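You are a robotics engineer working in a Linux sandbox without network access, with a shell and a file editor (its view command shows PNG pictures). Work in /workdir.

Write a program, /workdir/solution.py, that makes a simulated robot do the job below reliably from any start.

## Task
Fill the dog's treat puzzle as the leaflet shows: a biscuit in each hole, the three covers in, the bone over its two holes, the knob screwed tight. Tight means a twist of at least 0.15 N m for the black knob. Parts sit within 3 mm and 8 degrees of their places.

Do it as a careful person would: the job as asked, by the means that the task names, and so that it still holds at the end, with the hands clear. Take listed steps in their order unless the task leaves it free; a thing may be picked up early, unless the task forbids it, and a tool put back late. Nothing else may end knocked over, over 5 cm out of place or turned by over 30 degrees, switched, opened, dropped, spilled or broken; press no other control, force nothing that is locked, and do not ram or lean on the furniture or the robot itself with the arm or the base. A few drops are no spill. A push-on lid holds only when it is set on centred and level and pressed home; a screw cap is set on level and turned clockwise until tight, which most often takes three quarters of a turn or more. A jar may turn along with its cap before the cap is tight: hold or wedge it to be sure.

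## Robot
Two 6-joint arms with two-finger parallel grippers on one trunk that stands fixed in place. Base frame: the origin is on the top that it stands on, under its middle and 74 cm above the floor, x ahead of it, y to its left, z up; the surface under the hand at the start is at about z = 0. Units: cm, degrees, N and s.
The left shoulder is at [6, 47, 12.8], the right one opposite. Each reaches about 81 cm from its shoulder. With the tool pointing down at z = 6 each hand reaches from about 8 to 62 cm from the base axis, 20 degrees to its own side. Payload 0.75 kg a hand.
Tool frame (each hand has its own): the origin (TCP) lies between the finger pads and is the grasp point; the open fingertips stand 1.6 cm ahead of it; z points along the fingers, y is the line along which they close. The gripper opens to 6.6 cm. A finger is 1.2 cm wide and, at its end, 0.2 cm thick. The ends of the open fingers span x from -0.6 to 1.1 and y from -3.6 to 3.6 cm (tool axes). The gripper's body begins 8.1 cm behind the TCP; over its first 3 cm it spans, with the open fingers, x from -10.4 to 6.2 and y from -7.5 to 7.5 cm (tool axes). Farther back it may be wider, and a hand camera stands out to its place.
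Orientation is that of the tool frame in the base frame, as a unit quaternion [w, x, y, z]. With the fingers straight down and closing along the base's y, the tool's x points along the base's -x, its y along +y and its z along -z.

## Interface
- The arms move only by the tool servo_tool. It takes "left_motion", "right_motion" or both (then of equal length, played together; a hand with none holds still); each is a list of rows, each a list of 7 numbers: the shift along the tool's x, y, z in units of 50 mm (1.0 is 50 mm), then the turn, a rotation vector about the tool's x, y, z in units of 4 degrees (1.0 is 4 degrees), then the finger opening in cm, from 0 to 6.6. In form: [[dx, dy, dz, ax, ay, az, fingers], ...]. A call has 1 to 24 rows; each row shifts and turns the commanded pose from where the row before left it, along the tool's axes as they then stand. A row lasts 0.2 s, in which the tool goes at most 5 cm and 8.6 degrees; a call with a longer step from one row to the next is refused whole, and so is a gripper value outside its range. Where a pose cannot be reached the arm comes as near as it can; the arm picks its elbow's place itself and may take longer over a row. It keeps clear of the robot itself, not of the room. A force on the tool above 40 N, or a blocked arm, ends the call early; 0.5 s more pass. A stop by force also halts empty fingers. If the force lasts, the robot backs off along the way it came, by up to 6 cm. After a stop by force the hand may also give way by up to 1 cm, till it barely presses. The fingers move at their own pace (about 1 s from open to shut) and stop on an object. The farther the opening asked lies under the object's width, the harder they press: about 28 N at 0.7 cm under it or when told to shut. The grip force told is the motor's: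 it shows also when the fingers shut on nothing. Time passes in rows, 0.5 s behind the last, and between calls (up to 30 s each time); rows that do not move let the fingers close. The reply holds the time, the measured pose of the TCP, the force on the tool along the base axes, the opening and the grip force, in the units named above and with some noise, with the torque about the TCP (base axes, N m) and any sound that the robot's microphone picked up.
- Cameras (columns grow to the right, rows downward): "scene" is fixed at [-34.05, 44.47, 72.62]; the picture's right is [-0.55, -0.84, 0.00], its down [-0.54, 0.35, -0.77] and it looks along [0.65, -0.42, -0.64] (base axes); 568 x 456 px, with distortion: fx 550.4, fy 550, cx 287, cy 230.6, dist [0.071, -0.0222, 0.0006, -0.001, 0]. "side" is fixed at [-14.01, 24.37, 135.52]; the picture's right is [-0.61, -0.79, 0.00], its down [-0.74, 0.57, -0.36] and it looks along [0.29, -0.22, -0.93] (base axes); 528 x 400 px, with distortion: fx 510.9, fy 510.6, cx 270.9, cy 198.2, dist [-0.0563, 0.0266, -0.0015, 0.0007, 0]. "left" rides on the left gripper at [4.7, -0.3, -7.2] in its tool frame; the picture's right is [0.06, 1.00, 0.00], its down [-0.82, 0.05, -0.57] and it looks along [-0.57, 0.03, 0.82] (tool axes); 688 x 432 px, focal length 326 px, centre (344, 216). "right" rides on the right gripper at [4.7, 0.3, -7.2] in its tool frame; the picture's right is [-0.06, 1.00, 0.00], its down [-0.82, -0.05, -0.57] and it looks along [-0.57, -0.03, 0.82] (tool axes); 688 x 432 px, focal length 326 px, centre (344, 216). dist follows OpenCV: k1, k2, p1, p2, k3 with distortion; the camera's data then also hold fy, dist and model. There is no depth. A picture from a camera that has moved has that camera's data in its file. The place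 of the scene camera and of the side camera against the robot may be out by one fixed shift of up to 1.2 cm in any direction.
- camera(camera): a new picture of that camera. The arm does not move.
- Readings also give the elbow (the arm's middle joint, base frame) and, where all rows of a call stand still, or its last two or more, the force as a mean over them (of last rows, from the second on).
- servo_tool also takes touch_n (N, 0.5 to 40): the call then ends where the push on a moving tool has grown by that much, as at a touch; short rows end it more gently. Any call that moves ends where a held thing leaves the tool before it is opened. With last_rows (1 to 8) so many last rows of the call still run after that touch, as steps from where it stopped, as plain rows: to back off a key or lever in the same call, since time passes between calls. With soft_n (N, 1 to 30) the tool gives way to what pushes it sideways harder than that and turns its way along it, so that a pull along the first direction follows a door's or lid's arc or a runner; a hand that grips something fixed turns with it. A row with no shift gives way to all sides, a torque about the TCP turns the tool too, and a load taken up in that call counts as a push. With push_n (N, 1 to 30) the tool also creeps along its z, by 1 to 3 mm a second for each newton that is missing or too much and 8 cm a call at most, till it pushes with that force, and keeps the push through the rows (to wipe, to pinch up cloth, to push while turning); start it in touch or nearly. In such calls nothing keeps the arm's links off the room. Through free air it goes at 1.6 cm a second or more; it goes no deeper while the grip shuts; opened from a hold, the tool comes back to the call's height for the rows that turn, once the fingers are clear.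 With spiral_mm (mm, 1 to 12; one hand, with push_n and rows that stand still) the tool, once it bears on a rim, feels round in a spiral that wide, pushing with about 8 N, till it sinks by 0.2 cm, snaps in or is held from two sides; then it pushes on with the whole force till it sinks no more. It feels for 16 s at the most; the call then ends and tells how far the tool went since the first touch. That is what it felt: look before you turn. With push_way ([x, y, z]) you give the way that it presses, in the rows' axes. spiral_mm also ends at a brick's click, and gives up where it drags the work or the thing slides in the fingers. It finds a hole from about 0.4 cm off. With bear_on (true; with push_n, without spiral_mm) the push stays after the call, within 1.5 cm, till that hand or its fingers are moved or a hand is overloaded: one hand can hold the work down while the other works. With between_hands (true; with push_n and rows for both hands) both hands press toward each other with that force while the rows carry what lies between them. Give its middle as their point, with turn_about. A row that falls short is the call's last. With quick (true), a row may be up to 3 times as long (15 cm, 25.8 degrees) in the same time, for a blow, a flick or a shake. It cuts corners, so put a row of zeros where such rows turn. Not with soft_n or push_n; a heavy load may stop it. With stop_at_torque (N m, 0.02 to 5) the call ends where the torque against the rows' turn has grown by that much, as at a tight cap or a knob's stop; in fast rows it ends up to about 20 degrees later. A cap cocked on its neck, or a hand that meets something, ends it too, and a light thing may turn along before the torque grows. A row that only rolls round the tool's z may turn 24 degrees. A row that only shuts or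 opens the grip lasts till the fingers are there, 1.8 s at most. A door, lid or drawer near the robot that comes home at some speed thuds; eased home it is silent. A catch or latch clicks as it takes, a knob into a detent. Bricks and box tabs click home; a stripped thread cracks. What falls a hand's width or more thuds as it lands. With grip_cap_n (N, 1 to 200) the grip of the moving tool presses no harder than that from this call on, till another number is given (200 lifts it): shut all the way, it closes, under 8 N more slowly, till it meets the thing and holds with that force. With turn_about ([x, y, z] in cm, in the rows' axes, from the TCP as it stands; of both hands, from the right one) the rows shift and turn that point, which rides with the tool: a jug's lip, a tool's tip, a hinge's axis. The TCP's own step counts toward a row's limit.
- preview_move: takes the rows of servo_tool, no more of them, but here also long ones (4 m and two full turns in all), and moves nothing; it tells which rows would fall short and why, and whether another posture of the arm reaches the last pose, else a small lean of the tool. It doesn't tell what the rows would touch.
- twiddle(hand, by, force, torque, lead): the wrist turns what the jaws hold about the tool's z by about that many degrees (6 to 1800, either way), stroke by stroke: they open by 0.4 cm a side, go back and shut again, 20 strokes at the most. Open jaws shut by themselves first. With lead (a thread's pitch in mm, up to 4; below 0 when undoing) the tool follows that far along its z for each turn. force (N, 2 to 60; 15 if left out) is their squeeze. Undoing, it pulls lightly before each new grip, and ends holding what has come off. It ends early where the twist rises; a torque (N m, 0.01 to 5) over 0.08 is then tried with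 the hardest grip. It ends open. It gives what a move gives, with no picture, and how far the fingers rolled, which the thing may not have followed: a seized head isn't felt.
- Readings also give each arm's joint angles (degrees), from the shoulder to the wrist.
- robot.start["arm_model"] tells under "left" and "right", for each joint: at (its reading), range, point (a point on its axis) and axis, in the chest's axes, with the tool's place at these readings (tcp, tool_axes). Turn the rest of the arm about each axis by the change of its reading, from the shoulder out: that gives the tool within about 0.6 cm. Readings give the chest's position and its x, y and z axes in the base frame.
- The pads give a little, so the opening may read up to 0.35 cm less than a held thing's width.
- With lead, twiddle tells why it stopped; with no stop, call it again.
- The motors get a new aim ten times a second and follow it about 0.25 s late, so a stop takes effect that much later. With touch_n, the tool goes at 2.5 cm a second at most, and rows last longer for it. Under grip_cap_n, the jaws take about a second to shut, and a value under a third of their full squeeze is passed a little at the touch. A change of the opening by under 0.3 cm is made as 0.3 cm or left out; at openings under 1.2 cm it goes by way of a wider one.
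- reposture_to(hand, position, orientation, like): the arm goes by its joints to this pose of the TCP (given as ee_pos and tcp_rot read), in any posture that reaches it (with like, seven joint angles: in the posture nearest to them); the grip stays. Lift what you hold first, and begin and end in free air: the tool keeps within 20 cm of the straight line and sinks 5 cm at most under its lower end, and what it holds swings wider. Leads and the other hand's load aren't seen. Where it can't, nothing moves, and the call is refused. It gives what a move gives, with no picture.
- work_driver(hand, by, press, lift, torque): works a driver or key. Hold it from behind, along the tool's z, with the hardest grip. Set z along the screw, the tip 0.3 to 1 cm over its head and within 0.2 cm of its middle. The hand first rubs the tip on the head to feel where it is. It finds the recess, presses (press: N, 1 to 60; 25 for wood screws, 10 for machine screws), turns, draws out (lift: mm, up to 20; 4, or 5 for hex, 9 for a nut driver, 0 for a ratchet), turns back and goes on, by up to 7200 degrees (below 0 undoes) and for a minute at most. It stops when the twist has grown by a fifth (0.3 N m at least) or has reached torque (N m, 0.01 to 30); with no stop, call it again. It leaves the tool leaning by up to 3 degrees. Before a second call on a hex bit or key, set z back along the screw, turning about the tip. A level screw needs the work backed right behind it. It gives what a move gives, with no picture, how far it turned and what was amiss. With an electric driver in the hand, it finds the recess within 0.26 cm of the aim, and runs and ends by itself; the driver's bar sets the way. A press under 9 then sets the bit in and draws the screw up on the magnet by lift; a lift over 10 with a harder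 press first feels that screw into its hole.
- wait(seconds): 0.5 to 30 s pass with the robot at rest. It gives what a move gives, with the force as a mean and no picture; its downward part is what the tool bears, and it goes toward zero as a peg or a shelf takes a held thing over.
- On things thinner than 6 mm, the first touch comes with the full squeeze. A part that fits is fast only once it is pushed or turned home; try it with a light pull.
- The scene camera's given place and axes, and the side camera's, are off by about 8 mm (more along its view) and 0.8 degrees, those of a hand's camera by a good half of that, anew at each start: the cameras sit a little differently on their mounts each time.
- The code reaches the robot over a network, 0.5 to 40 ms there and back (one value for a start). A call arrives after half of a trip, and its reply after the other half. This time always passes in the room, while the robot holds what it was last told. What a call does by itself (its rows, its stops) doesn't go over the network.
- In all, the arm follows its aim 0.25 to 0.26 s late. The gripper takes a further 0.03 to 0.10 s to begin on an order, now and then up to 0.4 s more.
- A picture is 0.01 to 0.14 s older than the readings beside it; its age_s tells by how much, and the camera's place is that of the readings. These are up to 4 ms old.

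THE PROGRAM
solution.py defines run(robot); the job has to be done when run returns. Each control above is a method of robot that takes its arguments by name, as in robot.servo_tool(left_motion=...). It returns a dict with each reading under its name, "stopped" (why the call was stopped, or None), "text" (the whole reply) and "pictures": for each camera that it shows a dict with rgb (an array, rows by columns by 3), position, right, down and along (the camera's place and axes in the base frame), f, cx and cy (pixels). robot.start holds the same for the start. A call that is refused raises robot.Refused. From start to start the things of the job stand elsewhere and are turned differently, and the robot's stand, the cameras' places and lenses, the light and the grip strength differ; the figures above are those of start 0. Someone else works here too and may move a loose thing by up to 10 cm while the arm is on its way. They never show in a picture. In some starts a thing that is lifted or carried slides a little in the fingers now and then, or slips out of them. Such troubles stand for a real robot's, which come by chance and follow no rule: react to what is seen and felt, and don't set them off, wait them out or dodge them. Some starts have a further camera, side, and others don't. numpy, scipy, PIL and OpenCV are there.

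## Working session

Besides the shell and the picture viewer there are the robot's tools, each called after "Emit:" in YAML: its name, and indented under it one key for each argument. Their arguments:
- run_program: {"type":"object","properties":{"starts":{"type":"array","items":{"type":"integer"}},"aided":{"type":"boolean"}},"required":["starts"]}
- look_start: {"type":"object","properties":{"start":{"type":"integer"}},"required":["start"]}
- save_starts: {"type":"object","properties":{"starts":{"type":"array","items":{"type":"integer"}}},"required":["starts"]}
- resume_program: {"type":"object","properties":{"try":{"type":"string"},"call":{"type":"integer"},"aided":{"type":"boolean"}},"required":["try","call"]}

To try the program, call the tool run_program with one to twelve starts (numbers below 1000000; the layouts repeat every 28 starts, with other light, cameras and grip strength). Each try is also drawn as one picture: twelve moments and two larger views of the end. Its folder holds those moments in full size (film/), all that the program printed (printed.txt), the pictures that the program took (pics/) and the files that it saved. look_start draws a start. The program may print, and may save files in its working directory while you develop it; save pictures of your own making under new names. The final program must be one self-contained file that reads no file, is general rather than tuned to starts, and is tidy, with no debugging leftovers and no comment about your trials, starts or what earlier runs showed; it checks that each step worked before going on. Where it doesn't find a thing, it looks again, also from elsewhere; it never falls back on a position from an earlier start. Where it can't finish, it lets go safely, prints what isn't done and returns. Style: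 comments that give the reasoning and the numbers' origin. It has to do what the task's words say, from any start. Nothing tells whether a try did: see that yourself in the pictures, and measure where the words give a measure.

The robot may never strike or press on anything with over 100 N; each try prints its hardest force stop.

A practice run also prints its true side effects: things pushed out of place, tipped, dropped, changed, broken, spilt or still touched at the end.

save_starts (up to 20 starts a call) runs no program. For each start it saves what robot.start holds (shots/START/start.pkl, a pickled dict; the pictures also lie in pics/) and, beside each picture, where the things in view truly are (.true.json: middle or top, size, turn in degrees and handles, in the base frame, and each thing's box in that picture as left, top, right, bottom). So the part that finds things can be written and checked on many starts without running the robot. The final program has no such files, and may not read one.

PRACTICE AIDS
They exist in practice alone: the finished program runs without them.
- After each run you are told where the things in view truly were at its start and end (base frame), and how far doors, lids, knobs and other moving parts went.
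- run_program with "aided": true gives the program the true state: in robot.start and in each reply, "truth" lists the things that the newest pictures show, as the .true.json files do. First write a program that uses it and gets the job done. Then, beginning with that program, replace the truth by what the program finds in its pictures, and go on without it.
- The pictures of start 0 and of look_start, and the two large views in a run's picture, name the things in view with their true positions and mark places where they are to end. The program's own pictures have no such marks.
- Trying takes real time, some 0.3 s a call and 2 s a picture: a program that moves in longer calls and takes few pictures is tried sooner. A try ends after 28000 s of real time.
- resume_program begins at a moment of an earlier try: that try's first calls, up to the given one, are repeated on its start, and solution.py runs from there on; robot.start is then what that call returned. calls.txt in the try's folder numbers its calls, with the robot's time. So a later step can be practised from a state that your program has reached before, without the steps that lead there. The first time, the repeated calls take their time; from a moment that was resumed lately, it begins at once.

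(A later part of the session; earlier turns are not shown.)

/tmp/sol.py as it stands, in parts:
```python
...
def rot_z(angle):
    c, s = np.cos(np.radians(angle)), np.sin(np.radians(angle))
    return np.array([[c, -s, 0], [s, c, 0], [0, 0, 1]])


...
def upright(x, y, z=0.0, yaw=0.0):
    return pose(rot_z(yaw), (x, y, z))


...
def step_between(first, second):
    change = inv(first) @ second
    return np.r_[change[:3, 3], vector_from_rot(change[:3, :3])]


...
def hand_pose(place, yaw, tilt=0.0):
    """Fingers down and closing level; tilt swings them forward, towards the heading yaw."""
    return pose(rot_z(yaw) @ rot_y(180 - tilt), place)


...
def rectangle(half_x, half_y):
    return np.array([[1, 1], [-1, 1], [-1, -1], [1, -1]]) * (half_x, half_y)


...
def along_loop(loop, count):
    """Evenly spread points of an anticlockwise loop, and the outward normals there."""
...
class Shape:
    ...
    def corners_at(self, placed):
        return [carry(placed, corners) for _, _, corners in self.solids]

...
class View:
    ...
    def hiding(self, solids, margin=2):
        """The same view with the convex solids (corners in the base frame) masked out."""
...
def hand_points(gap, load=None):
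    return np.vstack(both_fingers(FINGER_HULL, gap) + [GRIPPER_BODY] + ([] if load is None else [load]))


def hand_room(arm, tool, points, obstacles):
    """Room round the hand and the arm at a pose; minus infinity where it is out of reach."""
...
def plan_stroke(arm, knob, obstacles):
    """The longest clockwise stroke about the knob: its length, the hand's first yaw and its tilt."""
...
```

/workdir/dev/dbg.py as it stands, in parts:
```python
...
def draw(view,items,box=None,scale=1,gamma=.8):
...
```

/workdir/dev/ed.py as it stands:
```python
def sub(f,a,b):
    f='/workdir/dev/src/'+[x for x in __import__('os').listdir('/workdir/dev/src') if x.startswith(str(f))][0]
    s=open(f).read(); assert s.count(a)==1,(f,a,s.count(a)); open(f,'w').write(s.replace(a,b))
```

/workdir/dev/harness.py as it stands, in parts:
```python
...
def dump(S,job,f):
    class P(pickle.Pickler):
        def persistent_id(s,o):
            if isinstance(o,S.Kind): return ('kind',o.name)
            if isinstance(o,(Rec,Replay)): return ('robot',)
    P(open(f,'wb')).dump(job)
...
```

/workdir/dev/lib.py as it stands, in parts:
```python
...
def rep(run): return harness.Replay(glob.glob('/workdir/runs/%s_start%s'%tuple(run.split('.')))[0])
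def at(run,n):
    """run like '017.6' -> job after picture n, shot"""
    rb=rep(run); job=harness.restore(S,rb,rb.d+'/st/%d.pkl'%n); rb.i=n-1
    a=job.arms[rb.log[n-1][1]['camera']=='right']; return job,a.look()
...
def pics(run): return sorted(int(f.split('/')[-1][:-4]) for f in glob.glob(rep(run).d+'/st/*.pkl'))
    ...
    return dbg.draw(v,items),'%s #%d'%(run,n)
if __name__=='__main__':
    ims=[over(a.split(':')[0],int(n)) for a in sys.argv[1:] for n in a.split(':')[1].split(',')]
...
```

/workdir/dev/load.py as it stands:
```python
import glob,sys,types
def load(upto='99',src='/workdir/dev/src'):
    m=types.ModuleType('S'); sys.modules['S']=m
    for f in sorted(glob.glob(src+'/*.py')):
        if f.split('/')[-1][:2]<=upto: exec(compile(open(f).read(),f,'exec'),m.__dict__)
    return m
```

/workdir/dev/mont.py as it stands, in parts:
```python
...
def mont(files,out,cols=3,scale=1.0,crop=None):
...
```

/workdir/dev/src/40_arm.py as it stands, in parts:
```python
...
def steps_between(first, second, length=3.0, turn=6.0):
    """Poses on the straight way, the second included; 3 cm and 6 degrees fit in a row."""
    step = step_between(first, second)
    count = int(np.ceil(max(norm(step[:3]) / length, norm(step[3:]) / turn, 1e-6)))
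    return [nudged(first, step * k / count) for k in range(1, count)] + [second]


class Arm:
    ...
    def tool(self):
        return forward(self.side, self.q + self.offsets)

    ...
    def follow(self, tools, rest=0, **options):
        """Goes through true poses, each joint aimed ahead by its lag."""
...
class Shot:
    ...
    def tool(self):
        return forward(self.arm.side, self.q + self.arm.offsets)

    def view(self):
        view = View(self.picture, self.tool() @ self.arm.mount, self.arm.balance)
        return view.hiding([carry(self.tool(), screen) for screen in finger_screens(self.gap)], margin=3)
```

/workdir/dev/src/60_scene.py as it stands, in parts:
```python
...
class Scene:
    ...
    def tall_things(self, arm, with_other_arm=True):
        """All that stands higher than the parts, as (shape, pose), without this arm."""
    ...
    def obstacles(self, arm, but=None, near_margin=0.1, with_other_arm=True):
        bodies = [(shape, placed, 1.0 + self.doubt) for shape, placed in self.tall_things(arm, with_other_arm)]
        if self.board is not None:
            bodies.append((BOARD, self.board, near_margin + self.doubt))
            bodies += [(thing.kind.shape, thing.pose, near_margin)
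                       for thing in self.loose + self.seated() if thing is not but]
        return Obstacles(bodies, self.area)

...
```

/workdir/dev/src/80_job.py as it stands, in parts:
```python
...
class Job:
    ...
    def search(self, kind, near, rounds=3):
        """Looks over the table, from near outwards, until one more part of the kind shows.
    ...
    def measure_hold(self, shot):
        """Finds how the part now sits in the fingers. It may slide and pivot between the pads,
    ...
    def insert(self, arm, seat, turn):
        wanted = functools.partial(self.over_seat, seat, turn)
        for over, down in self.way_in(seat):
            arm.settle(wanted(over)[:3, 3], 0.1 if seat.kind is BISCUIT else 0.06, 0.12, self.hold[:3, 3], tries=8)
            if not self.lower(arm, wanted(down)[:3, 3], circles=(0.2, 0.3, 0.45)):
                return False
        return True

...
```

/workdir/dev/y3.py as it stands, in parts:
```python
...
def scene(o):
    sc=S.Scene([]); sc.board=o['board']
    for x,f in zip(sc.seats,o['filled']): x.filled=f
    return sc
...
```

```bash
cd /workdir/dev; cat loader_exp.py; cat > exp.py <<'E'
import sys,pickle,time,numpy as np
from load import load
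def run(robot):
    sys.stdout=open('out.txt','w',buffering=1)
    S=load(); arm=S.Arm(robot,'left'); other=S.Arm(robot,'right'); sh=S.SHOULDER['left']*(1,1,0)
    arm.follow(S.steps_between(arm.tool,S.hand_pose((34,30,16),-30)),2)
    R=[]; t=time.time()
    def rows(tools):
        last=arm.aim; out=[]
        for T in tools: out.append([*map(float,S.step_between(last,T)/(5,5,5,4,4,4)),4.0]); last=T
        return out
    for bearing in (-20,-65):
      for z in (2.4,6,11):
        for tilt in (-32,-16,0,16,32):
          for yaw in range(-150,151,30):
            rs=[28]+list(range(26,5,-1))
            tools=[S.hand_pose(sh+S.rot_z(bearing)@(30,0,z+3),bearing+yaw/2,tilt/2)]+[S.hand_pose(sh+S.rot_z(bearing)@(r,0,z),bearing+yaw,tilt) for r in rs]
            try: o=robot.preview_move(left_motion=rows(tools))
            except robot.Refused as e: print('refused',e); continue
            R.append((bearing,z,tilt,yaw,[None]+rs,o['text']))
            if len(R) in(6,28): print(R[-1],{k:v for k,v in o.items() if k!='text'})
    pickle.dump(R,open('prev.pkl','wb')); print(len(R),time.time()-t)
E
cat > ../solution.py <<'E'
import sys
sys.path.insert(0,'/workdir/dev')
import exp
def run(robot): exp.run(robot)
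E
cat > z11.py <<'E'
from lib import *
job,sh=at('021.9',max(n for n in pics('021.9') if n<386)); a=sh.arm
for z in (5.42,5.31,5.2,5.1): print(z,S.plan_stroke(a,S.upright(36.91,6.9,z),job.scene.obstacles(a)))
import re
R=[]
for d in glob.glob('/workdir/runs/021_start*'):
    for l in open(d+'/out.txt'):
        m=re.search(r'measure_hold.*\|[-\d.]+ ([\d.]+)\] \[\(\[.*\], [-\d.]+, (\d+)\)\]',l)
        if 'put_in' in l or 'put_down' in l: kind='biscuit' if 'biscuit' in l else 'cover' if 'cover' in l else 'other'
        if m: R.append((kind,float(m[1]),int(m[2])))
for k in ('biscuit','cover','other'):
    v=np.array([r[1:] for r in R if r[0]==k]); print(k,len(v),'meas',np.percentile(v[:,0],[50,90,97,100]),'true',np.percentile(v[:,1],[50,90,97,100]),'diff',np.percentile(abs(v[:,0]-v[:,1]),[50,90,97,100]))
E
OMP_NUM_THREADS=1 python z11.py
```

```text
import sys
sys.path.insert(0,'/workdir/dev')
from exp import run
5.42 (np.float64(111.99999999999999), np.float64(-20.374139809853503), 0)
5.31 (np.float64(111.99999999999999), np.float64(-20.374139809853503), 0)
5.2 (np.float64(111.99999999999999), np.float64(-20.374139809853503), 0)
5.1 (np.float64(111.99999999999999), np.float64(-20.374139809853503), 0)
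biscuit 109 meas [0.8  2.56 7.65 8.4 ] true [1. 2. 8. 9.] diff [0.6  6.02 7.38 8.6 ]
cover 51 meas [0.8 1.4 2.3 3.1] true [1. 1. 2. 3.] diff [0.3  0.7  1.05 1.1 ]
other 93 meas [0.5  1.5  1.72 6.3 ] true [1. 1. 1. 6.] diff [0.5  0.9  1.05 1.3 ]
```

Emit:
run_program:
  starts: [0]
  aided: true

```text
start 0: the program ran to its end; ended at 6 s after 331 calls; force stops 0; side effects: none; picture: runs/022_start0/film.png
truly, at the start (base frame, cm): treat puzzle board middle [32.6, 2.9, 3.2], turned -102.0 degrees; round dog biscuit middle [52.0, 29.5, 0.8], turned -111.0 degrees; round dog biscuit middle [13.4, 14.2, 0.8], turned -65.0 degrees; round dog biscuit middle [18.0, 32.0, 0.8], turned 168.0 degrees; round dog biscuit middle [44.4, 29.8, 0.8], turned 33.0 degrees; round dog biscuit middle [10.6, 27.5, 0.8], turned -10.0 degrees; round cover middle [43.7, -20.1, 1.7], turned 164.0 degrees; square cover middle [17.7, -19.0, 1.7], turned -106.0 degrees; triangle cover middle [27.4, -31.3, 1.7], turned 42.0 degrees; wooden bone middle [31.6, 25.9, 0.8], turned 176.0 degrees; black knob middle [12.5, 2.5, 1.1], turned 104.0 degrees; leaflet middle [61.4, -9.7, 13.3], turned -81.0 degrees
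truly, at the end (base frame, cm): treat puzzle board middle [32.6, 2.9, 3.2], turned -102.0 degrees; round dog biscuit middle [52.0, 29.5, 0.8], turned -111.0 degrees; round dog biscuit middle [13.4, 14.2, 0.8], turned -65.0 degrees; round dog biscuit middle [18.0, 32.0, 0.8], turned 168.0 degrees; round dog biscuit middle [44.4, 29.8, 0.8], turned 33.0 degrees; round dog biscuit middle [10.6, 27.5, 0.8], turned -10.0 degrees; round cover middle [43.7, -20.1, 1.7], turned 164.0 degrees; square cover middle [17.7, -19.0, 1.7], turned -106.0 degrees; triangle cover middle [27.4, -31.3, 1.7], turned 42.0 degrees; wooden bone middle [31.6, 25.9, 0.8], turned 176.0 degrees; black knob middle [12.5, 2.5, 1.1], turned 104.0 degrees; leaflet middle [61.4, -9.7, 13.3], turned -81.0 degrees
```

```bash
cd /workdir/dev; cut -c1-1800 ../runs/022_start0/out.txt
```

```text
(-20, 2.4, -32, 0, [None, 28, 26, 25, 24, 23, 22, 21, 20, 19, 18, 17, 16, 15, 14, 13, 12, 11, 10, 9, 8, 7, 6], "left hand would fall short: row 18, 19, 20, 21, 22, 23 (row 18: the arm would meet the robot's body; short by 0.7 cm and 0.0 degrees; no clear posture reaches the last pose from here)") {'stopped': None, 'left hand would fall short': "row 18, 19, 20, 21, 22, 23 (row 18: the arm would meet the robot's body; short by 0.7 cm and 0.0 degrees; no clear posture reaches the last pose from here)", 'truth': [{'name': 'treat puzzle board', 'centre': [32.6, 2.9, 3.2], 'size': [29.0, 19.0, 6.4], 'yaw': -102.0, 'tilt': 0, 'foot_top_z': [0.0, 6.4]}, {'name': 'round dog biscuit', 'centre': [52.0, 29.5, 0.8], 'size': [2.4, 2.4, 1.5], 'yaw': -111.0, 'tilt': 0, 'foot_top_z': [0.0, 1.5]}, {'name': 'round dog biscuit', 'centre': [13.4, 14.2, 0.8], 'size': [2.4, 2.4, 1.5], 'yaw': -65.0, 'tilt': 0, 'foot_top_z': [0.0, 1.5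]}, {'name': 'round dog biscuit', 'centre': [18.0, 32.0, 0.8], 'size': [2.4, 2.4, 1.5], 'yaw': 168.0, 'tilt': 0, 'foot_top_z': [0.0, 1.5]}, {'name': 'round dog biscuit', 'centre': [44.4, 29.8, 0.8], 'size': [2.4, 2.4, 1.5], 'yaw': 33.0, 'tilt': 0, 'foot_top_z': [0.0, 1.5]}, {'name': 'round dog biscuit', 'centre': [10.6, 27.5, 0.8], 'size': [2.4, 2.4, 1.5], 'yaw': -10.0, 'tilt': 0, 'foot_top_z': [0.0, 1.5]}, {'name': 'round cover', 'centre': [43.7, -20.1, 1.7], 'size': [5.2, 5.2, 3.4], 'yaw': 164.0, 'tilt': 0, 'foot_top_z': [0.0, 3.4]}, {'name': 'square cover', 'centre': [17.7, -19.0, 1.7], 'size': [4.8, 4.8, 3.4], 'yaw': -106.0, 'tilt': 0, 'foot_top_z': [0.0, 3.4]}, {'name': 'triangle cover', 'centre': [27.4, -31.3, 1.7], 'size': [5.7, 5.0, 3.4], 'yaw': 42.0, 'tilt': 0, 'foot_top_z': [0.0, 3.4]}, {'name': 'wooden bone', 'centre': [31.6, 25.9, 0.8], 'size': [15.8, 5
(-20, 2.4, 0, 0, [None, 28, 26, 25, 24, 23, 22, 21, 20, 19, 18, 17, 16, 15, 14, 13, 12, 11, 10, 9, 8, 7, 6], "left hand would fall short: row 16, 17, 18, 19, 20, 21, 22, 23 (row 16: the arm would meet the robot's body; short by 0.5 cm and 0.0 degrees; no clear posture reaches the last pose from here)") {'stopped': None, 'left hand would fall short': "row 16, 17, 18, 19, 20, 21, 22, 23 (row 16: the arm would meet the robot's body; short by 0.5 cm and 0.0 degrees; no clear posture reaches the last pose from here)", 'truth': [{'name': 'treat puzzle board', 'centre': [32.6, 2.9, 3.2], 'size': [29.0, 19.0, 6.4], 'yaw': -102.0, 'tilt': 0, 'foot_top_z': [0.0, 6.4]}, {'name': 'round dog biscuit', 'centre': [52.0, 29.5, 0.8], 'size': [2.4, 2.4, 1.5], 'yaw': -111.0, 'tilt': 0, 'foot_top_z': [0.0, 1.5]}, {'name': 'round dog biscuit', 'centre': [13.4, 14.2, 0.8], 'size': [2.4, 2.4, 1.5], 'yaw': -65.0, 'tilt': 0, 'foot_top_z':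 [0.0, 1.5]}, {'name': 'round dog biscuit', 'centre': [18.0, 32.0, 0.8], 'size': [2.4, 2.4, 1.5], 'yaw': 168.0, 'tilt': 0, 'foot_top_z': [0.0, 1.5]}, {'name': 'round dog biscuit', 'centre': [44.4, 29.8, 0.8], 'size': [2.4, 2.4, 1.5], 'yaw': 33.0, 'tilt': 0, 'foot_top_z': [0.0, 1.5]}, {'name': 'round dog biscuit', 'centre': [10.6, 27.5, 0.8], 'size': [2.4, 2.4, 1.5], 'yaw': -10.0, 'tilt': 0, 'foot_top_z': [0.0, 1.5]}, {'name': 'round cover', 'centre': [43.7, -20.1, 1.7], 'size': [5.2, 5.2, 3.4], 'yaw': 164.0, 'tilt': 0, 'foot_top_z': [0.0, 3.4]}, {'name': 'square cover', 'centre': [17.7, -19.0, 1.7], 'size': [4.8, 4.8, 3.4], 'yaw': -106.0, 'tilt': 0, 'foot_top_z': [0.0, 3.4]}, {'name': 'triangle cover', 'centre': [27.4, -31.3, 1.7], 'size': [5.7, 5.0, 3.4], 'yaw': 42.0, 'tilt': 0, 'foot_top_z': [0.0, 3.4]}, {'name': 'wooden bone', 'centre': [31.6, 25.9, 0.8], 's
330 45.43806552886963
```

```bash
cd /workdir/dev; cat > z12.py <<'E'
from lib import *
import pickle,re,collections
R=pickle.load(open('/workdir/runs/022_start0/prev.pkl','rb')); B={}; why=collections.Counter()
for b,z,t,y,rs,txt in R:
    m=re.search(r'\(row (\d+): (.*?); short by ([\d.]+) cm and ([\d.]+)',txt)
    if not m: B[b,z,t,y]=6; why['none']+=1; continue
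    why[m[2]]+=1; r=rs[int(m[1])-1]; B[b,z,t,y]=99 if r is None else r+float(m[3])
if __name__=='__main__':
  print(why)
  class Rb: start=rep('021.5').start
  job=S.Job(Rb); job.scene.doubt=0; a=job.arms[0]; ob=job.scene.obstacles(a,with_other_arm=False); pts=S.hand_points(4.0); sh=S.SHOULDER['left']*(1,1,0)
  def mine(b,z,t,y):
    for r in np.arange(28,5,-.5):
        if S.hand_room(a,S.hand_pose(sh+S.rot_z(b)@(r,0,z),b+y,t),pts,ob)<=0: return r+.5
    return 6
  for z in (2.4,6,11):
    print('z',z,'yaw -150..150: robot | mine')
    for t in (-32,-16,0,16,32): print('%3d'%t,' '.join('%4.1f'%B[-20,z,t,y] for y in range(-150,151,30)),'|',' '.join('%4.1f'%mine(-20,z,t,y) for y in range(-150,151,30)))
  print(max(abs(B[-20,z,t,y]-B[-65,z,t,y]) for b,z,t,y in B))
E
OMP_NUM_THREADS=1 python z12.py
```

```text
Counter({"the arm would meet the robot's body": 330})
z 2.4 yaw -150..150: robot | mine
-32 24.1 20.6 17.7 16.1 13.7 11.7 12.8 15.2 17.2 20.4 24.1 | 24.5 17.0 15.0 15.0 14.5 13.0 14.0 14.5 15.0 17.0 24.5
-16 18.2 18.5 17.4 17.1 14.6 12.0 13.8 16.6 17.4 18.4 20.5 | 23.5 17.0 15.0 16.0 14.0 13.0 13.5 16.0 15.0 17.5 23.0
  0 15.1 17.7 17.3 18.1 16.3 13.5 15.2 17.7 17.4 17.8 16.2 | 20.0 17.0 15.0 16.5 15.5 14.0 15.5 17.0 15.0 17.0 20.0
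 16 13.8 16.5 17.3 18.5 17.5 18.9 17.7 18.6 17.4 17.0 14.4 | 17.0 17.0 15.0 17.5 19.0 17.5 19.0 17.0 15.5 17.0 17.0
 32 12.5 15.1 17.3 20.2 19.3 21.0 19.0 20.5 17.8 16.0 13.4 | 14.0 16.5 15.5 17.5 22.0 28.5 22.0 17.0 15.0 16.5 14.0
z 6 yaw -150..150: robot | mine
-32 19.4 18.4 16.8 15.7 14.5 12.6 13.7 15.2 16.2 18.2 22.1 | 24.5 17.0 15.0 13.5 10.0  8.5 10.0 13.5 15.0 17.0 24.5
-16 14.9 17.1 16.5 16.2 14.1 12.4 13.5 15.6 16.4 17.2 15.8 | 23.5 17.0 15.0 16.0 13.0 11.5 13.0 16.0 15.0 17.5 23.0
  0 13.9 16.2 16.4 16.7 14.9 12.5 13.9 16.2 16.5 16.7 14.9 | 20.0 17.0 15.0 16.5 15.5 14.0 15.5 17.0 15.0 17.0 20.0
 16 13.1 15.6 16.4 17.4 15.7 13.1 14.7 17.1 16.6 16.1 14.0 | 17.0 17.0 15.0 17.5 19.0 17.5 19.0 17.0 15.5 17.0 17.0
 32 13.1 15.0 16.3 18.3 17.7 16.2 16.8 18.5 16.7 15.6 13.9 | 14.0 16.5 15.5 17.5 22.0 21.0 22.0 17.0 15.0 16.5 13.5
z 11 yaw -150..150: robot | mine
-32 13.4 12.9 11.0 10.4  9.0  7.4  9.0 10.7 10.5 12.0 13.2 | 24.5 17.0 13.5 11.0 10.0  8.5 10.0 11.0 14.0 17.0 24.5
-16 10.6 10.8 10.4 10.0  9.1  7.2  8.7 10.5 10.6  9.8  9.3 | 22.0 17.0 13.5 12.5  9.5  8.5  9.5 12.0 14.0 17.5 22.0
  0  8.1  9.7 10.1 10.2  8.9  6.8  8.7  9.9 10.2 10.0  8.3 | 11.5 13.5 12.5 13.5 11.0  8.0 11.0 13.5 12.5 14.0 11.5
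 16  8.1 10.1 10.6  9.9  9.4  6.8 10.4 10.7 10.3  9.6  8.4 | 10.0 12.5 14.0 17.0 17.5 16.0 17.5 17.0 14.0 12.5  9.5
 32  8.4 10.4 10.6 12.1 13.1 11.5 13.4 12.8 10.9  9.8  8.5 |  9.0 11.0 13.5 17.5 22.0 20.0 22.0 17.0 14.0 11.0  9.5
3.6000000000000014
```

```bash
cd /workdir/dev; cat > exp.py <<'E'
import sys,pickle,time,numpy as np
from load import load
def run(robot):
    sys.stdout=open('out.txt','w',buffering=1)
    S=load(); arm=S.Arm(robot,'left'); other=S.Arm(robot,'right'); sh=S.SHOULDER['left']*(1,1,0)
    other.follow(S.steps_between(other.tool,S.hand_pose((38,-44,18),0)),2)
    arm.follow(S.steps_between(arm.tool,S.hand_pose((26,18,16),-55)),2)
    R=[]; t=time.time()
    def rows(tools):
        last=arm.aim; out=[]
        for T in tools: out.append([*map(float,S.step_between(last,T)/(5,5,5,4,4,4)),4.0]); last=T
        return out
    for phi in (0,45,90):
      for z in (2.4,6,11):
        for tilt in (-24,0,24):
          for yaw in range(-150,151,30):
            rs=[26]+list(range(24,3,-1))
            tools=[S.hand_pose(S.rot_z(phi)@(27,0,z+3),-80+yaw/2,tilt/2)]+[S.hand_pose(S.rot_z(phi)@(r,0,z),-80+yaw,tilt) for r in rs]
            try: o=robot.preview_move(left_motion=rows(tools))
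            except robot.Refused as e: print('refused',e); continue
            R.append((phi,z,tilt,yaw,[None]+rs,o['text']))
    pickle.dump(R,open('prev.pkl','wb')); print(len(R),time.time()-t)
E
```

```text
(no output)
```

Emit:
run_program:
  starts: [0]
  aided: true

```text
start 0: the program ran to its end; ended at 10 s after 299 calls; force stops 0; side effects: none; picture: runs/023_start0/film.png
truly, at the start (base frame, cm): treat puzzle board middle [32.6, 2.9, 3.2], turned -102.0 degrees; round dog biscuit middle [52.0, 29.5, 0.8], turned -111.0 degrees; round dog biscuit middle [13.4, 14.2, 0.8], turned -65.0 degrees; round dog biscuit middle [18.0, 32.0, 0.8], turned 168.0 degrees; round dog biscuit middle [44.4, 29.8, 0.8], turned 33.0 degrees; round dog biscuit middle [10.6, 27.5, 0.8], turned -10.0 degrees; round cover middle [43.7, -20.1, 1.7], turned 164.0 degrees; square cover middle [17.7, -19.0, 1.7], turned -106.0 degrees; triangle cover middle [27.4, -31.3, 1.7], turned 42.0 degrees; wooden bone middle [31.6, 25.9, 0.8], turned 176.0 degrees; black knob middle [12.5, 2.5, 1.1], turned 104.0 degrees; leaflet middle [61.4, -9.7, 13.3], turned -81.0 degrees
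truly, at the end (base frame, cm): treat puzzle board middle [32.6, 2.9, 3.2], turned -102.0 degrees; round dog biscuit middle [52.0, 29.5, 0.8], turned -111.0 degrees; round dog biscuit middle [13.4, 14.2, 0.8], turned -65.0 degrees; round dog biscuit middle [18.0, 32.0, 0.8], turned 168.0 degrees; round dog biscuit middle [44.4, 29.8, 0.8], turned 33.0 degrees; round dog biscuit middle [10.6, 27.5, 0.8], turned -10.0 degrees; round cover middle [43.7, -20.1, 1.7], turned 164.0 degrees; square cover middle [17.7, -19.0, 1.7], turned -106.0 degrees; triangle cover middle [27.4, -31.3, 1.7], turned 42.0 degrees; wooden bone middle [31.6, 25.9, 0.8], turned 176.0 degrees; black knob middle [12.5, 2.5, 1.1], turned 104.0 degrees; leaflet middle [61.4, -9.7, 13.3], turned -81.0 degrees
```

```bash
cd /workdir/dev; cat > e.py <<'E'
from ed import sub
sub(25,'''    """Points on the gripper's body, as the robot's description gives it, and on the wrist."""
    rim = along_loop(rectangle(8.3, 7.5) + (-2.1, 0), 20)[0]
    rim = np.vstack([rim, rectangle(8.3, 7.5) + (-2.1, 0), rectangle(4, 4)])
''','''    """Points on the gripper's body, as the robot's description gives it, and on the wrist.
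    The robot itself keeps the ends of the fingers' rail 3 cm farther off than that."""
    rim = along_loop(rectangle(8.3, 7.5) + (-2.1, 0), 20)[0]
    rim = np.vstack([rim, rectangle(8.3, 7.5) + (-2.1, 0), rectangle(4, 4), rectangle(2.5, 10.5)])
''')
sub(60,'''# The robot's trunk, which leans back, and the arms' feet.
ROBOT_PARTS = [rod((0, 0, 0), (0, 0, 4.5), 6.0), rod((0, 0, 0), (0, 0, 9), 4.5), rod((0, 0, 8), (-18, 0, 48), 3.0)]
for shoulder in SHOULDER.values():
    ROBOT_PARTS += [rod(shoulder * (1, 1, 0), shoulder * (1, 1, 0.15), 10.0),
                    rod(shoulder * (1, 1, 0), shoulder * (1, 1, 1.4), 6.0)]
''','''# The robot's trunk, which leans back, the columns under its shoulders, and the plates under those.
ROBOT_PARTS = [rod((0, 0, 0), (0, 0, 4.5), 6.0), rod((0, 0, 0), (0, 0, 9), 4.5), rod((0, 0, 8), (-18, 0, 48), 3.0)]
ROBOT_PARTS += [rod((x, y, 0), (x, y, 17), 6.0) for x, y, _ in SHOULDER.values()]
FOOT_PLATES = [rod((x, y, 0), (x, y, 1.5), 10.0) for x, y, _ in SHOULDER.values()]
''')
sub(60,'''        bodies = [(shape, placed, 1.0 + self.doubt) for shape, placed in self.tall_things(arm, with_other_arm)]
''','''        bodies = [(shape, placed, 1.0 + self.doubt) for shape, placed in self.tall_things(arm, with_other_arm)]
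        bodies += [(shape, placed, near_margin) for shape, placed in FOOT_PLATES]
''')
sub(60,'''        return view.hiding([corners for shape, placed in self.tall_things(arm) for corners in shape.corners_at(placed)])
''','''        things = self.tall_things(arm) + FOOT_PLATES
        return view.hiding([corners for shape, placed in things for corners in shape.corners_at(placed)])
''')
E
python e.py; OMP_NUM_THREADS=1 python z12.py | cut -c1-120; cat > z13.py <<'E'
from lib import *
import pickle,re,collections
R=pickle.load(open('/workdir/runs/023_start0/prev.pkl','rb')); B={}; why=collections.Counter()
for b,z,t,y,rs,txt in R:
    m=re.search(r'\(row (\d+): (.*?); short by ([\d.]+) cm and ([\d.]+)',txt)
    if not m: B[b,z,t,y]=4; why['none']+=1; continue
    why[m[2]]+=1; r=rs[int(m[1])-1]; B[b,z,t,y]=99 if r is None or 'body' not in m[2] else r+float(m[3])
print(why)
class Rb: start=rep('021.5').start
job=S.Job(Rb); job.scene.doubt=0; a=job.arms[0]; ob=job.scene.obstacles(a,with_other_arm=False); pts=S.hand_points(4.0)
def mine(b,z,t,y):
    for r in np.arange(22,3.9,-.5):
        T=S.hand_pose(S.rot_z(b)@(r,0,z),-80+y,t)
        if -99<S.hand_room(a,T,pts,ob)<=0: return r+.5
    return 4
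for b in (0,45,90):
  for z in (2.4,11):
    for t in (-24,0,24): print(b,'%2d %3d'%(z,t),' '.join('%2.0f'%B[b,z,t,y] for y in range(-150,151,30)),'|',' '.join('%2.0f'%mine(b,z,t,y) for y in range(-150,151,30)))
E
OMP_NUM_THREADS=1 python z13.py
```

```text
Counter({"the arm would meet the robot's body": 330})
z 2.4 yaw -150..150: robot | mine
-32 24.1 20.6 17.7 16.1 13.7 11.7 12.8 15.2 17.2 20.4 24.1 | 24.5 20.5 17.5 13.5 13.5 12.0 13.0 14.0 17.5 20.5 24.5
-16 18.2 18.5 17.4 17.1 14.6 12.0 13.8 16.6 17.4 18.4 20.5 | 23.5 19.5 18.0 16.0 13.0 12.0 13.0 16.0 18.0 20.0 23.0
  0 15.1 17.7 17.3 18.1 16.3 13.5 15.2 17.7 17.4 17.8 16.2 | 20.0 17.0 17.5 17.0 15.5 14.0 15.5 17.0 17.5 17.0 20.0
 16 13.8 16.5 17.3 18.5 17.5 18.9 17.7 18.6 17.4 17.0 14.4 | 17.0 17.0 18.0 20.0 19.0 17.5 19.0 19.5 18.0 17.0 17.0
 32 12.5 15.1 17.3 20.2 19.3 21.0 19.0 20.5 17.8 16.0 13.4 | 14.0 16.5 17.5 20.5 22.0 28.5 22.0 20.5 17.5 16.5 13.5
z 6 yaw -150..150: robot | mine
-32 19.4 18.4 16.8 15.7 14.5 12.6 13.7 15.2 16.2 18.2 22.1 | 24.5 20.5 17.5 13.5 10.0  8.5 10.0 13.5 17.5 20.5 24.5
-16 14.9 17.1 16.5 16.2 14.1 12.4 13.5 15.6 16.4 17.2 15.8 | 23.5 19.5 18.0 16.0 13.0 11.5 13.0 16.0 18.0 20.0 23.0
  0 13.9 16.2 16.4 16.7 14.9 12.5 13.9 16.2 16.5 16.7 14.9 | 20.0 17.0 17.5 17.0 15.5 14.0 15.5 17.0 17.5 17.0 20.0
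 16 13.1 15.6 16.4 17.4 15.7 13.1 14.7 17.1 16.6 16.1 14.0 | 17.0 17.0 18.0 20.0 19.0 17.5 19.0 19.5 18.0 17.0 17.0
 32 13.1 15.0 16.3 18.3 17.7 16.2 16.8 18.5 16.7 15.6 13.9 | 12.5 15.5 17.5 20.5 22.0 21.0 22.0 20.5 17.5 15.0 11.5
z 11 yaw -150..150: robot | mine
-32 13.4 12.9 11.0 10.4  9.0  7.4  9.0 10.7 10.5 12.0 13.2 | 24.5 20.0 13.5 11.0 10.0  8.5 10.0 11.0 13.5 20.0 24.5
-16 10.6 10.8 10.4 10.0  9.1  7.2  8.7 10.5 10.6  9.8  9.3 | 22.0 17.0 13.0 12.5  9.5  8.5  9.5 12.0 13.0 17.5 22.0
  0  8.1  9.7 10.1 10.2  8.9  6.8  8.7  9.9 10.2 10.0  8.3 | 11.5 13.5 12.5 13.5 11.0  8.0 11.0 13.5 12.5 14.0 11.5
 16  8.1 10.1 10.6  9.9  9.4  6.8 10.4 10.7 10.3  9.6  8.4 | 10.0 12.5 13.0 17.0 17.5 16.0 17.5 17.0 13.0 12.5  9.5
 32  8.4 10.4 10.6 12.1 13.1 11.5 13.4 12.8 10.9  9.8  8.5 |  9.0 11.0 13.5 20.0 19.0 17.5 19.0 20.0 13.5 11.0  9.5
3.6000000000000014
Counter({"the arm would meet the robot's body": 277, 'none': 14, 'joint 5 at its end (1 is at the shoulder)': 3, 'joint 6 at its end (1 is at the shoulder)': 3})
0  2 -24 11 16 18 10 11 10  9  6  6  8 10 | 18 20 19 20 18 12 10 10  9 10 11
0  2   0  9 11 12  9 10 10  9  7  7  9 10 | 14 14 14 16 14 14 13 10 10 13 14
0  2  24  8  6  6  8 10 10 11 12 12 10 11 | 12  9  8 12 11 16 18 16 15 18 18
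0 11 -24  8 10 14  8  7 99 99  4  4  5  6 | 12 16 15 16 12  8  8  8  8  8  8
0 11   0  5  8  9  5  6  6  5  4  4  5  6 | 10 10 10 12 10 10 10  7  7  9 10
0 11  24 99  4  4  5  6  6  8  7  8  7  7 |  8  8  7  8  8 10 12 10 10 13 12
45  2 -24 10 12 10 19 11 12 10 10  8  6  8 | 14 18 20 18 20 18 14 11 10  9 10
45  2   0 10 10  8 12  8 10 10 10  8  8  8 | 14 14 16 14 16 13 14 14 12 10 11
45  2  24 10 10  7  6  7  9 10 12 10 12  9 | 14 12 10  9 10 12 14 18 18 14 16
45 11 -24  7  9  8 15  8  8  6  6  4  4  4 | 11 13 18 16 18 14 10  8  8  8  8
45 11   0  7  5  9 10  4  7  7  6  5  5  5 | 11 11 12 11 14 11 11 10  8  7 10
45 11  24  7  6  4  4  4  5  7  9  7  9  8 | 10  9  8  7  8  8 11 13 12 11 14
90  2 -24  9 10 11 12 16 18 11 12 10  9 27 | 10 12 16 18 20 20 20 18 12 10 10
90  2   0 10 11 11 10 13 12 10 11 11 10  8 | 14 15 15 16 15 16 17 15 15 14 11
90  2  24 11 12 10  9  8  7  8 10 11 12 99 | 18 18 12 13 10 11 14 12 16 18  4
90 11 -24  6  8 10 10 17  9 11  8  6  6  4 | 11 14 16 20 18 20 16 14  8  8  8
90 11   0  8  9  8 10 13  6  8  9  8  7  8 | 13 14 14 16 14 16 13 14 12 10  9
90 11  24 11  8  6  6  6  4  6  9 10 10 99 | 16 14 12  9  9 12 11 14 16 17  6
```

```bash
cd /workdir/dev; cat > z14.py <<'E'
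from z12 import *
class Rb: start=rep('021.5').start
job=S.Job(Rb); job.scene.doubt=0; a=job.arms[0]; pts=S.hand_points(4.0); sh=S.SHOULDER['left']*(1,1,0); base=list(S.ROBOT_PARTS)
for R0,H in ((0,0),(7,8),(8,7),(8,9),(8.5,8),(9,6),(9,8)):
    S.ROBOT_PARTS[:]=base+([S.rod(sh,sh+H*S.UP,R0)] if H else []); ob=job.scene.obstacles(a,with_other_arm=False)
    def mine(b,z,t,y):
        for r in np.arange(26,5,-.25):
            if S.hand_room(a,S.hand_pose(sh+S.rot_z(b)@(r,0,z),b+y,t),pts,ob)<=0: return r+.25
        return 6
    K=[k for k in B if k[1]<7 and abs(k[3])<130]; d=np.array([mine(*k)-B[k] for k in K])
    print(R0,H,np.percentile(d,[0,5,25,50,90]),'straight',[mine(-10,2.4,t,0) for t in (-32,-24,-16,0)],[K[i] for i in np.argsort(d)[:3]])
print([B[-65,2.4,t,0] for t in (-32,-16,0)])
E
OMP_NUM_THREADS=1 python z14.py
```

```text
0 0 [-4.5  -1.71 -0.25  0.72  3.  ] straight [np.float64(12.25), np.float64(12.25), np.float64(12.0), np.float64(13.5)] [(-20, 6, -32, -30), (-65, 6, -32, 30), (-20, 6, -32, 0)]
7 8 [-3.5  -1.7  -0.2   0.75  3.  ] straight [np.float64(12.25), np.float64(12.25), np.float64(12.0), np.float64(13.5)] [(-20, 6, -32, -30), (-65, 6, -32, 30), (-20, 6, -32, 30)]
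8 7 [-2.6  -1.65 -0.15  0.83  3.  ] straight [np.float64(12.25), np.float64(12.25), np.float64(12.0), np.float64(13.5)] [(-20, 2.4, -32, -60), (-20, 6, -32, -30), (-65, 6, -32, 30)]
8 9 [-2.6  -1.65 -0.15  0.92  3.06] straight [np.float64(12.25), np.float64(12.25), np.float64(12.0), np.float64(13.5)] [(-20, 2.4, -32, -60), (-20, 6, -32, -30), (-65, 6, -32, 30)]
8.5 8 [-2.6  -1.45 -0.05  0.9   3.06] straight [np.float64(12.25), np.float64(12.25), np.float64(12.0), np.float64(13.5)] [(-20, 2.4, -32, -60), (-20, 6, -32, -60), (-65, 2.4, -32, 60)]
9 6 [-2.1  -1.36 -0.16  0.75  3.06] straight [np.float64(12.25), np.float64(12.25), np.float64(12.0), np.float64(13.5)] [(-20, 2.4, -32, -60), (-65, 2.4, -32, 60), (-20, 6, -32, 60)]
9 8 [-2.1  -1.25  0.04  1.03  3.5 ] straight [np.float64(12.25), np.float64(12.25), np.float64(12.0), np.float64(13.5)] [(-20, 2.4, -32, -60), (-20, 6, -32, -60), (-20, 6, -32, 60)]
[11.5, 11.9, 13.4]
```

```bash
cd /workdir/dev; cat > z15.py <<'E'
from lib import *
import re
C=[]
for d in sorted(glob.glob('/workdir/runs/021_start*')):
    for l in open(d+'/out.txt'):
        if ' take ' in l: tk=l.split()[-1][:-1]; 
        m=re.search(r'^#(\d+) +measure_hold.*axis \[ *([-\d.]+).*\|[-\d.]+ ([\d.]+)\] \[\(\[.*\], [-\d.]+, (\d+)\)\]',l)
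        if 'put_in' in l or 'put_down' in l: kind='biscuit' if 'biscuit' in l else 'o'
        if m and kind=='biscuit' and (int(m[4])>3 or float(m[3])>3): print(d[-2:],m[1],'grip',tk,'axis',m[2],'meas',m[3],'true',m[4]); C.append(('021.'+d.split('start')[1],int(m[1])))
ims=[]
for run,n in C[::2][:8]:
    job,sh=at(run,n); ims.append((dbg.draw(sh.view(),[(S.BISCUIT.shape,sh.tool()@job.hold)],box=65,scale=3),'%s %d'%(run,n)))
mont(ims,'/workdir/view/m1.png',4,1)
E
OMP_NUM_THREADS=1 python z15.py
```

```text
12 53 grip 180.0 axis 9.48 meas 7.1 true 1
12 56 grip 180.0 axis 9.31 meas 0.4 true 8
12 75 grip 180.0 axis 9.23 meas 7.4 true 1
12 79 grip 180.0 axis 9.38 meas 0.9 true 8
12 121 grip 180.0 axis 9.02 meas 7.5 true 1
12 126 grip 180.0 axis 8.58 meas 0.6 true 8
12 144 grip 172.0 axis 1.27 meas 8.2 true 1
12 148 grip 172.0 axis 1.06 meas 0.4 true 9
17 107 grip 180.0 axis 9.37 meas 6.5 true 2
17 158 grip 180.0 axis 8.13 meas 8.0 true 2
17 163 grip 180.0 axis 8.23 meas 0.4 true 9
25 55 grip 180.0 axis 9.31 meas 7.7 true 1
25 59 grip 180.0 axis 0.67 meas 8.4 true 8
t5 79 grip 180.0 axis 9.39 meas 6.5 true 2
t5 82 grip 180.0 axis 9.87 meas 0.7 true 8
```

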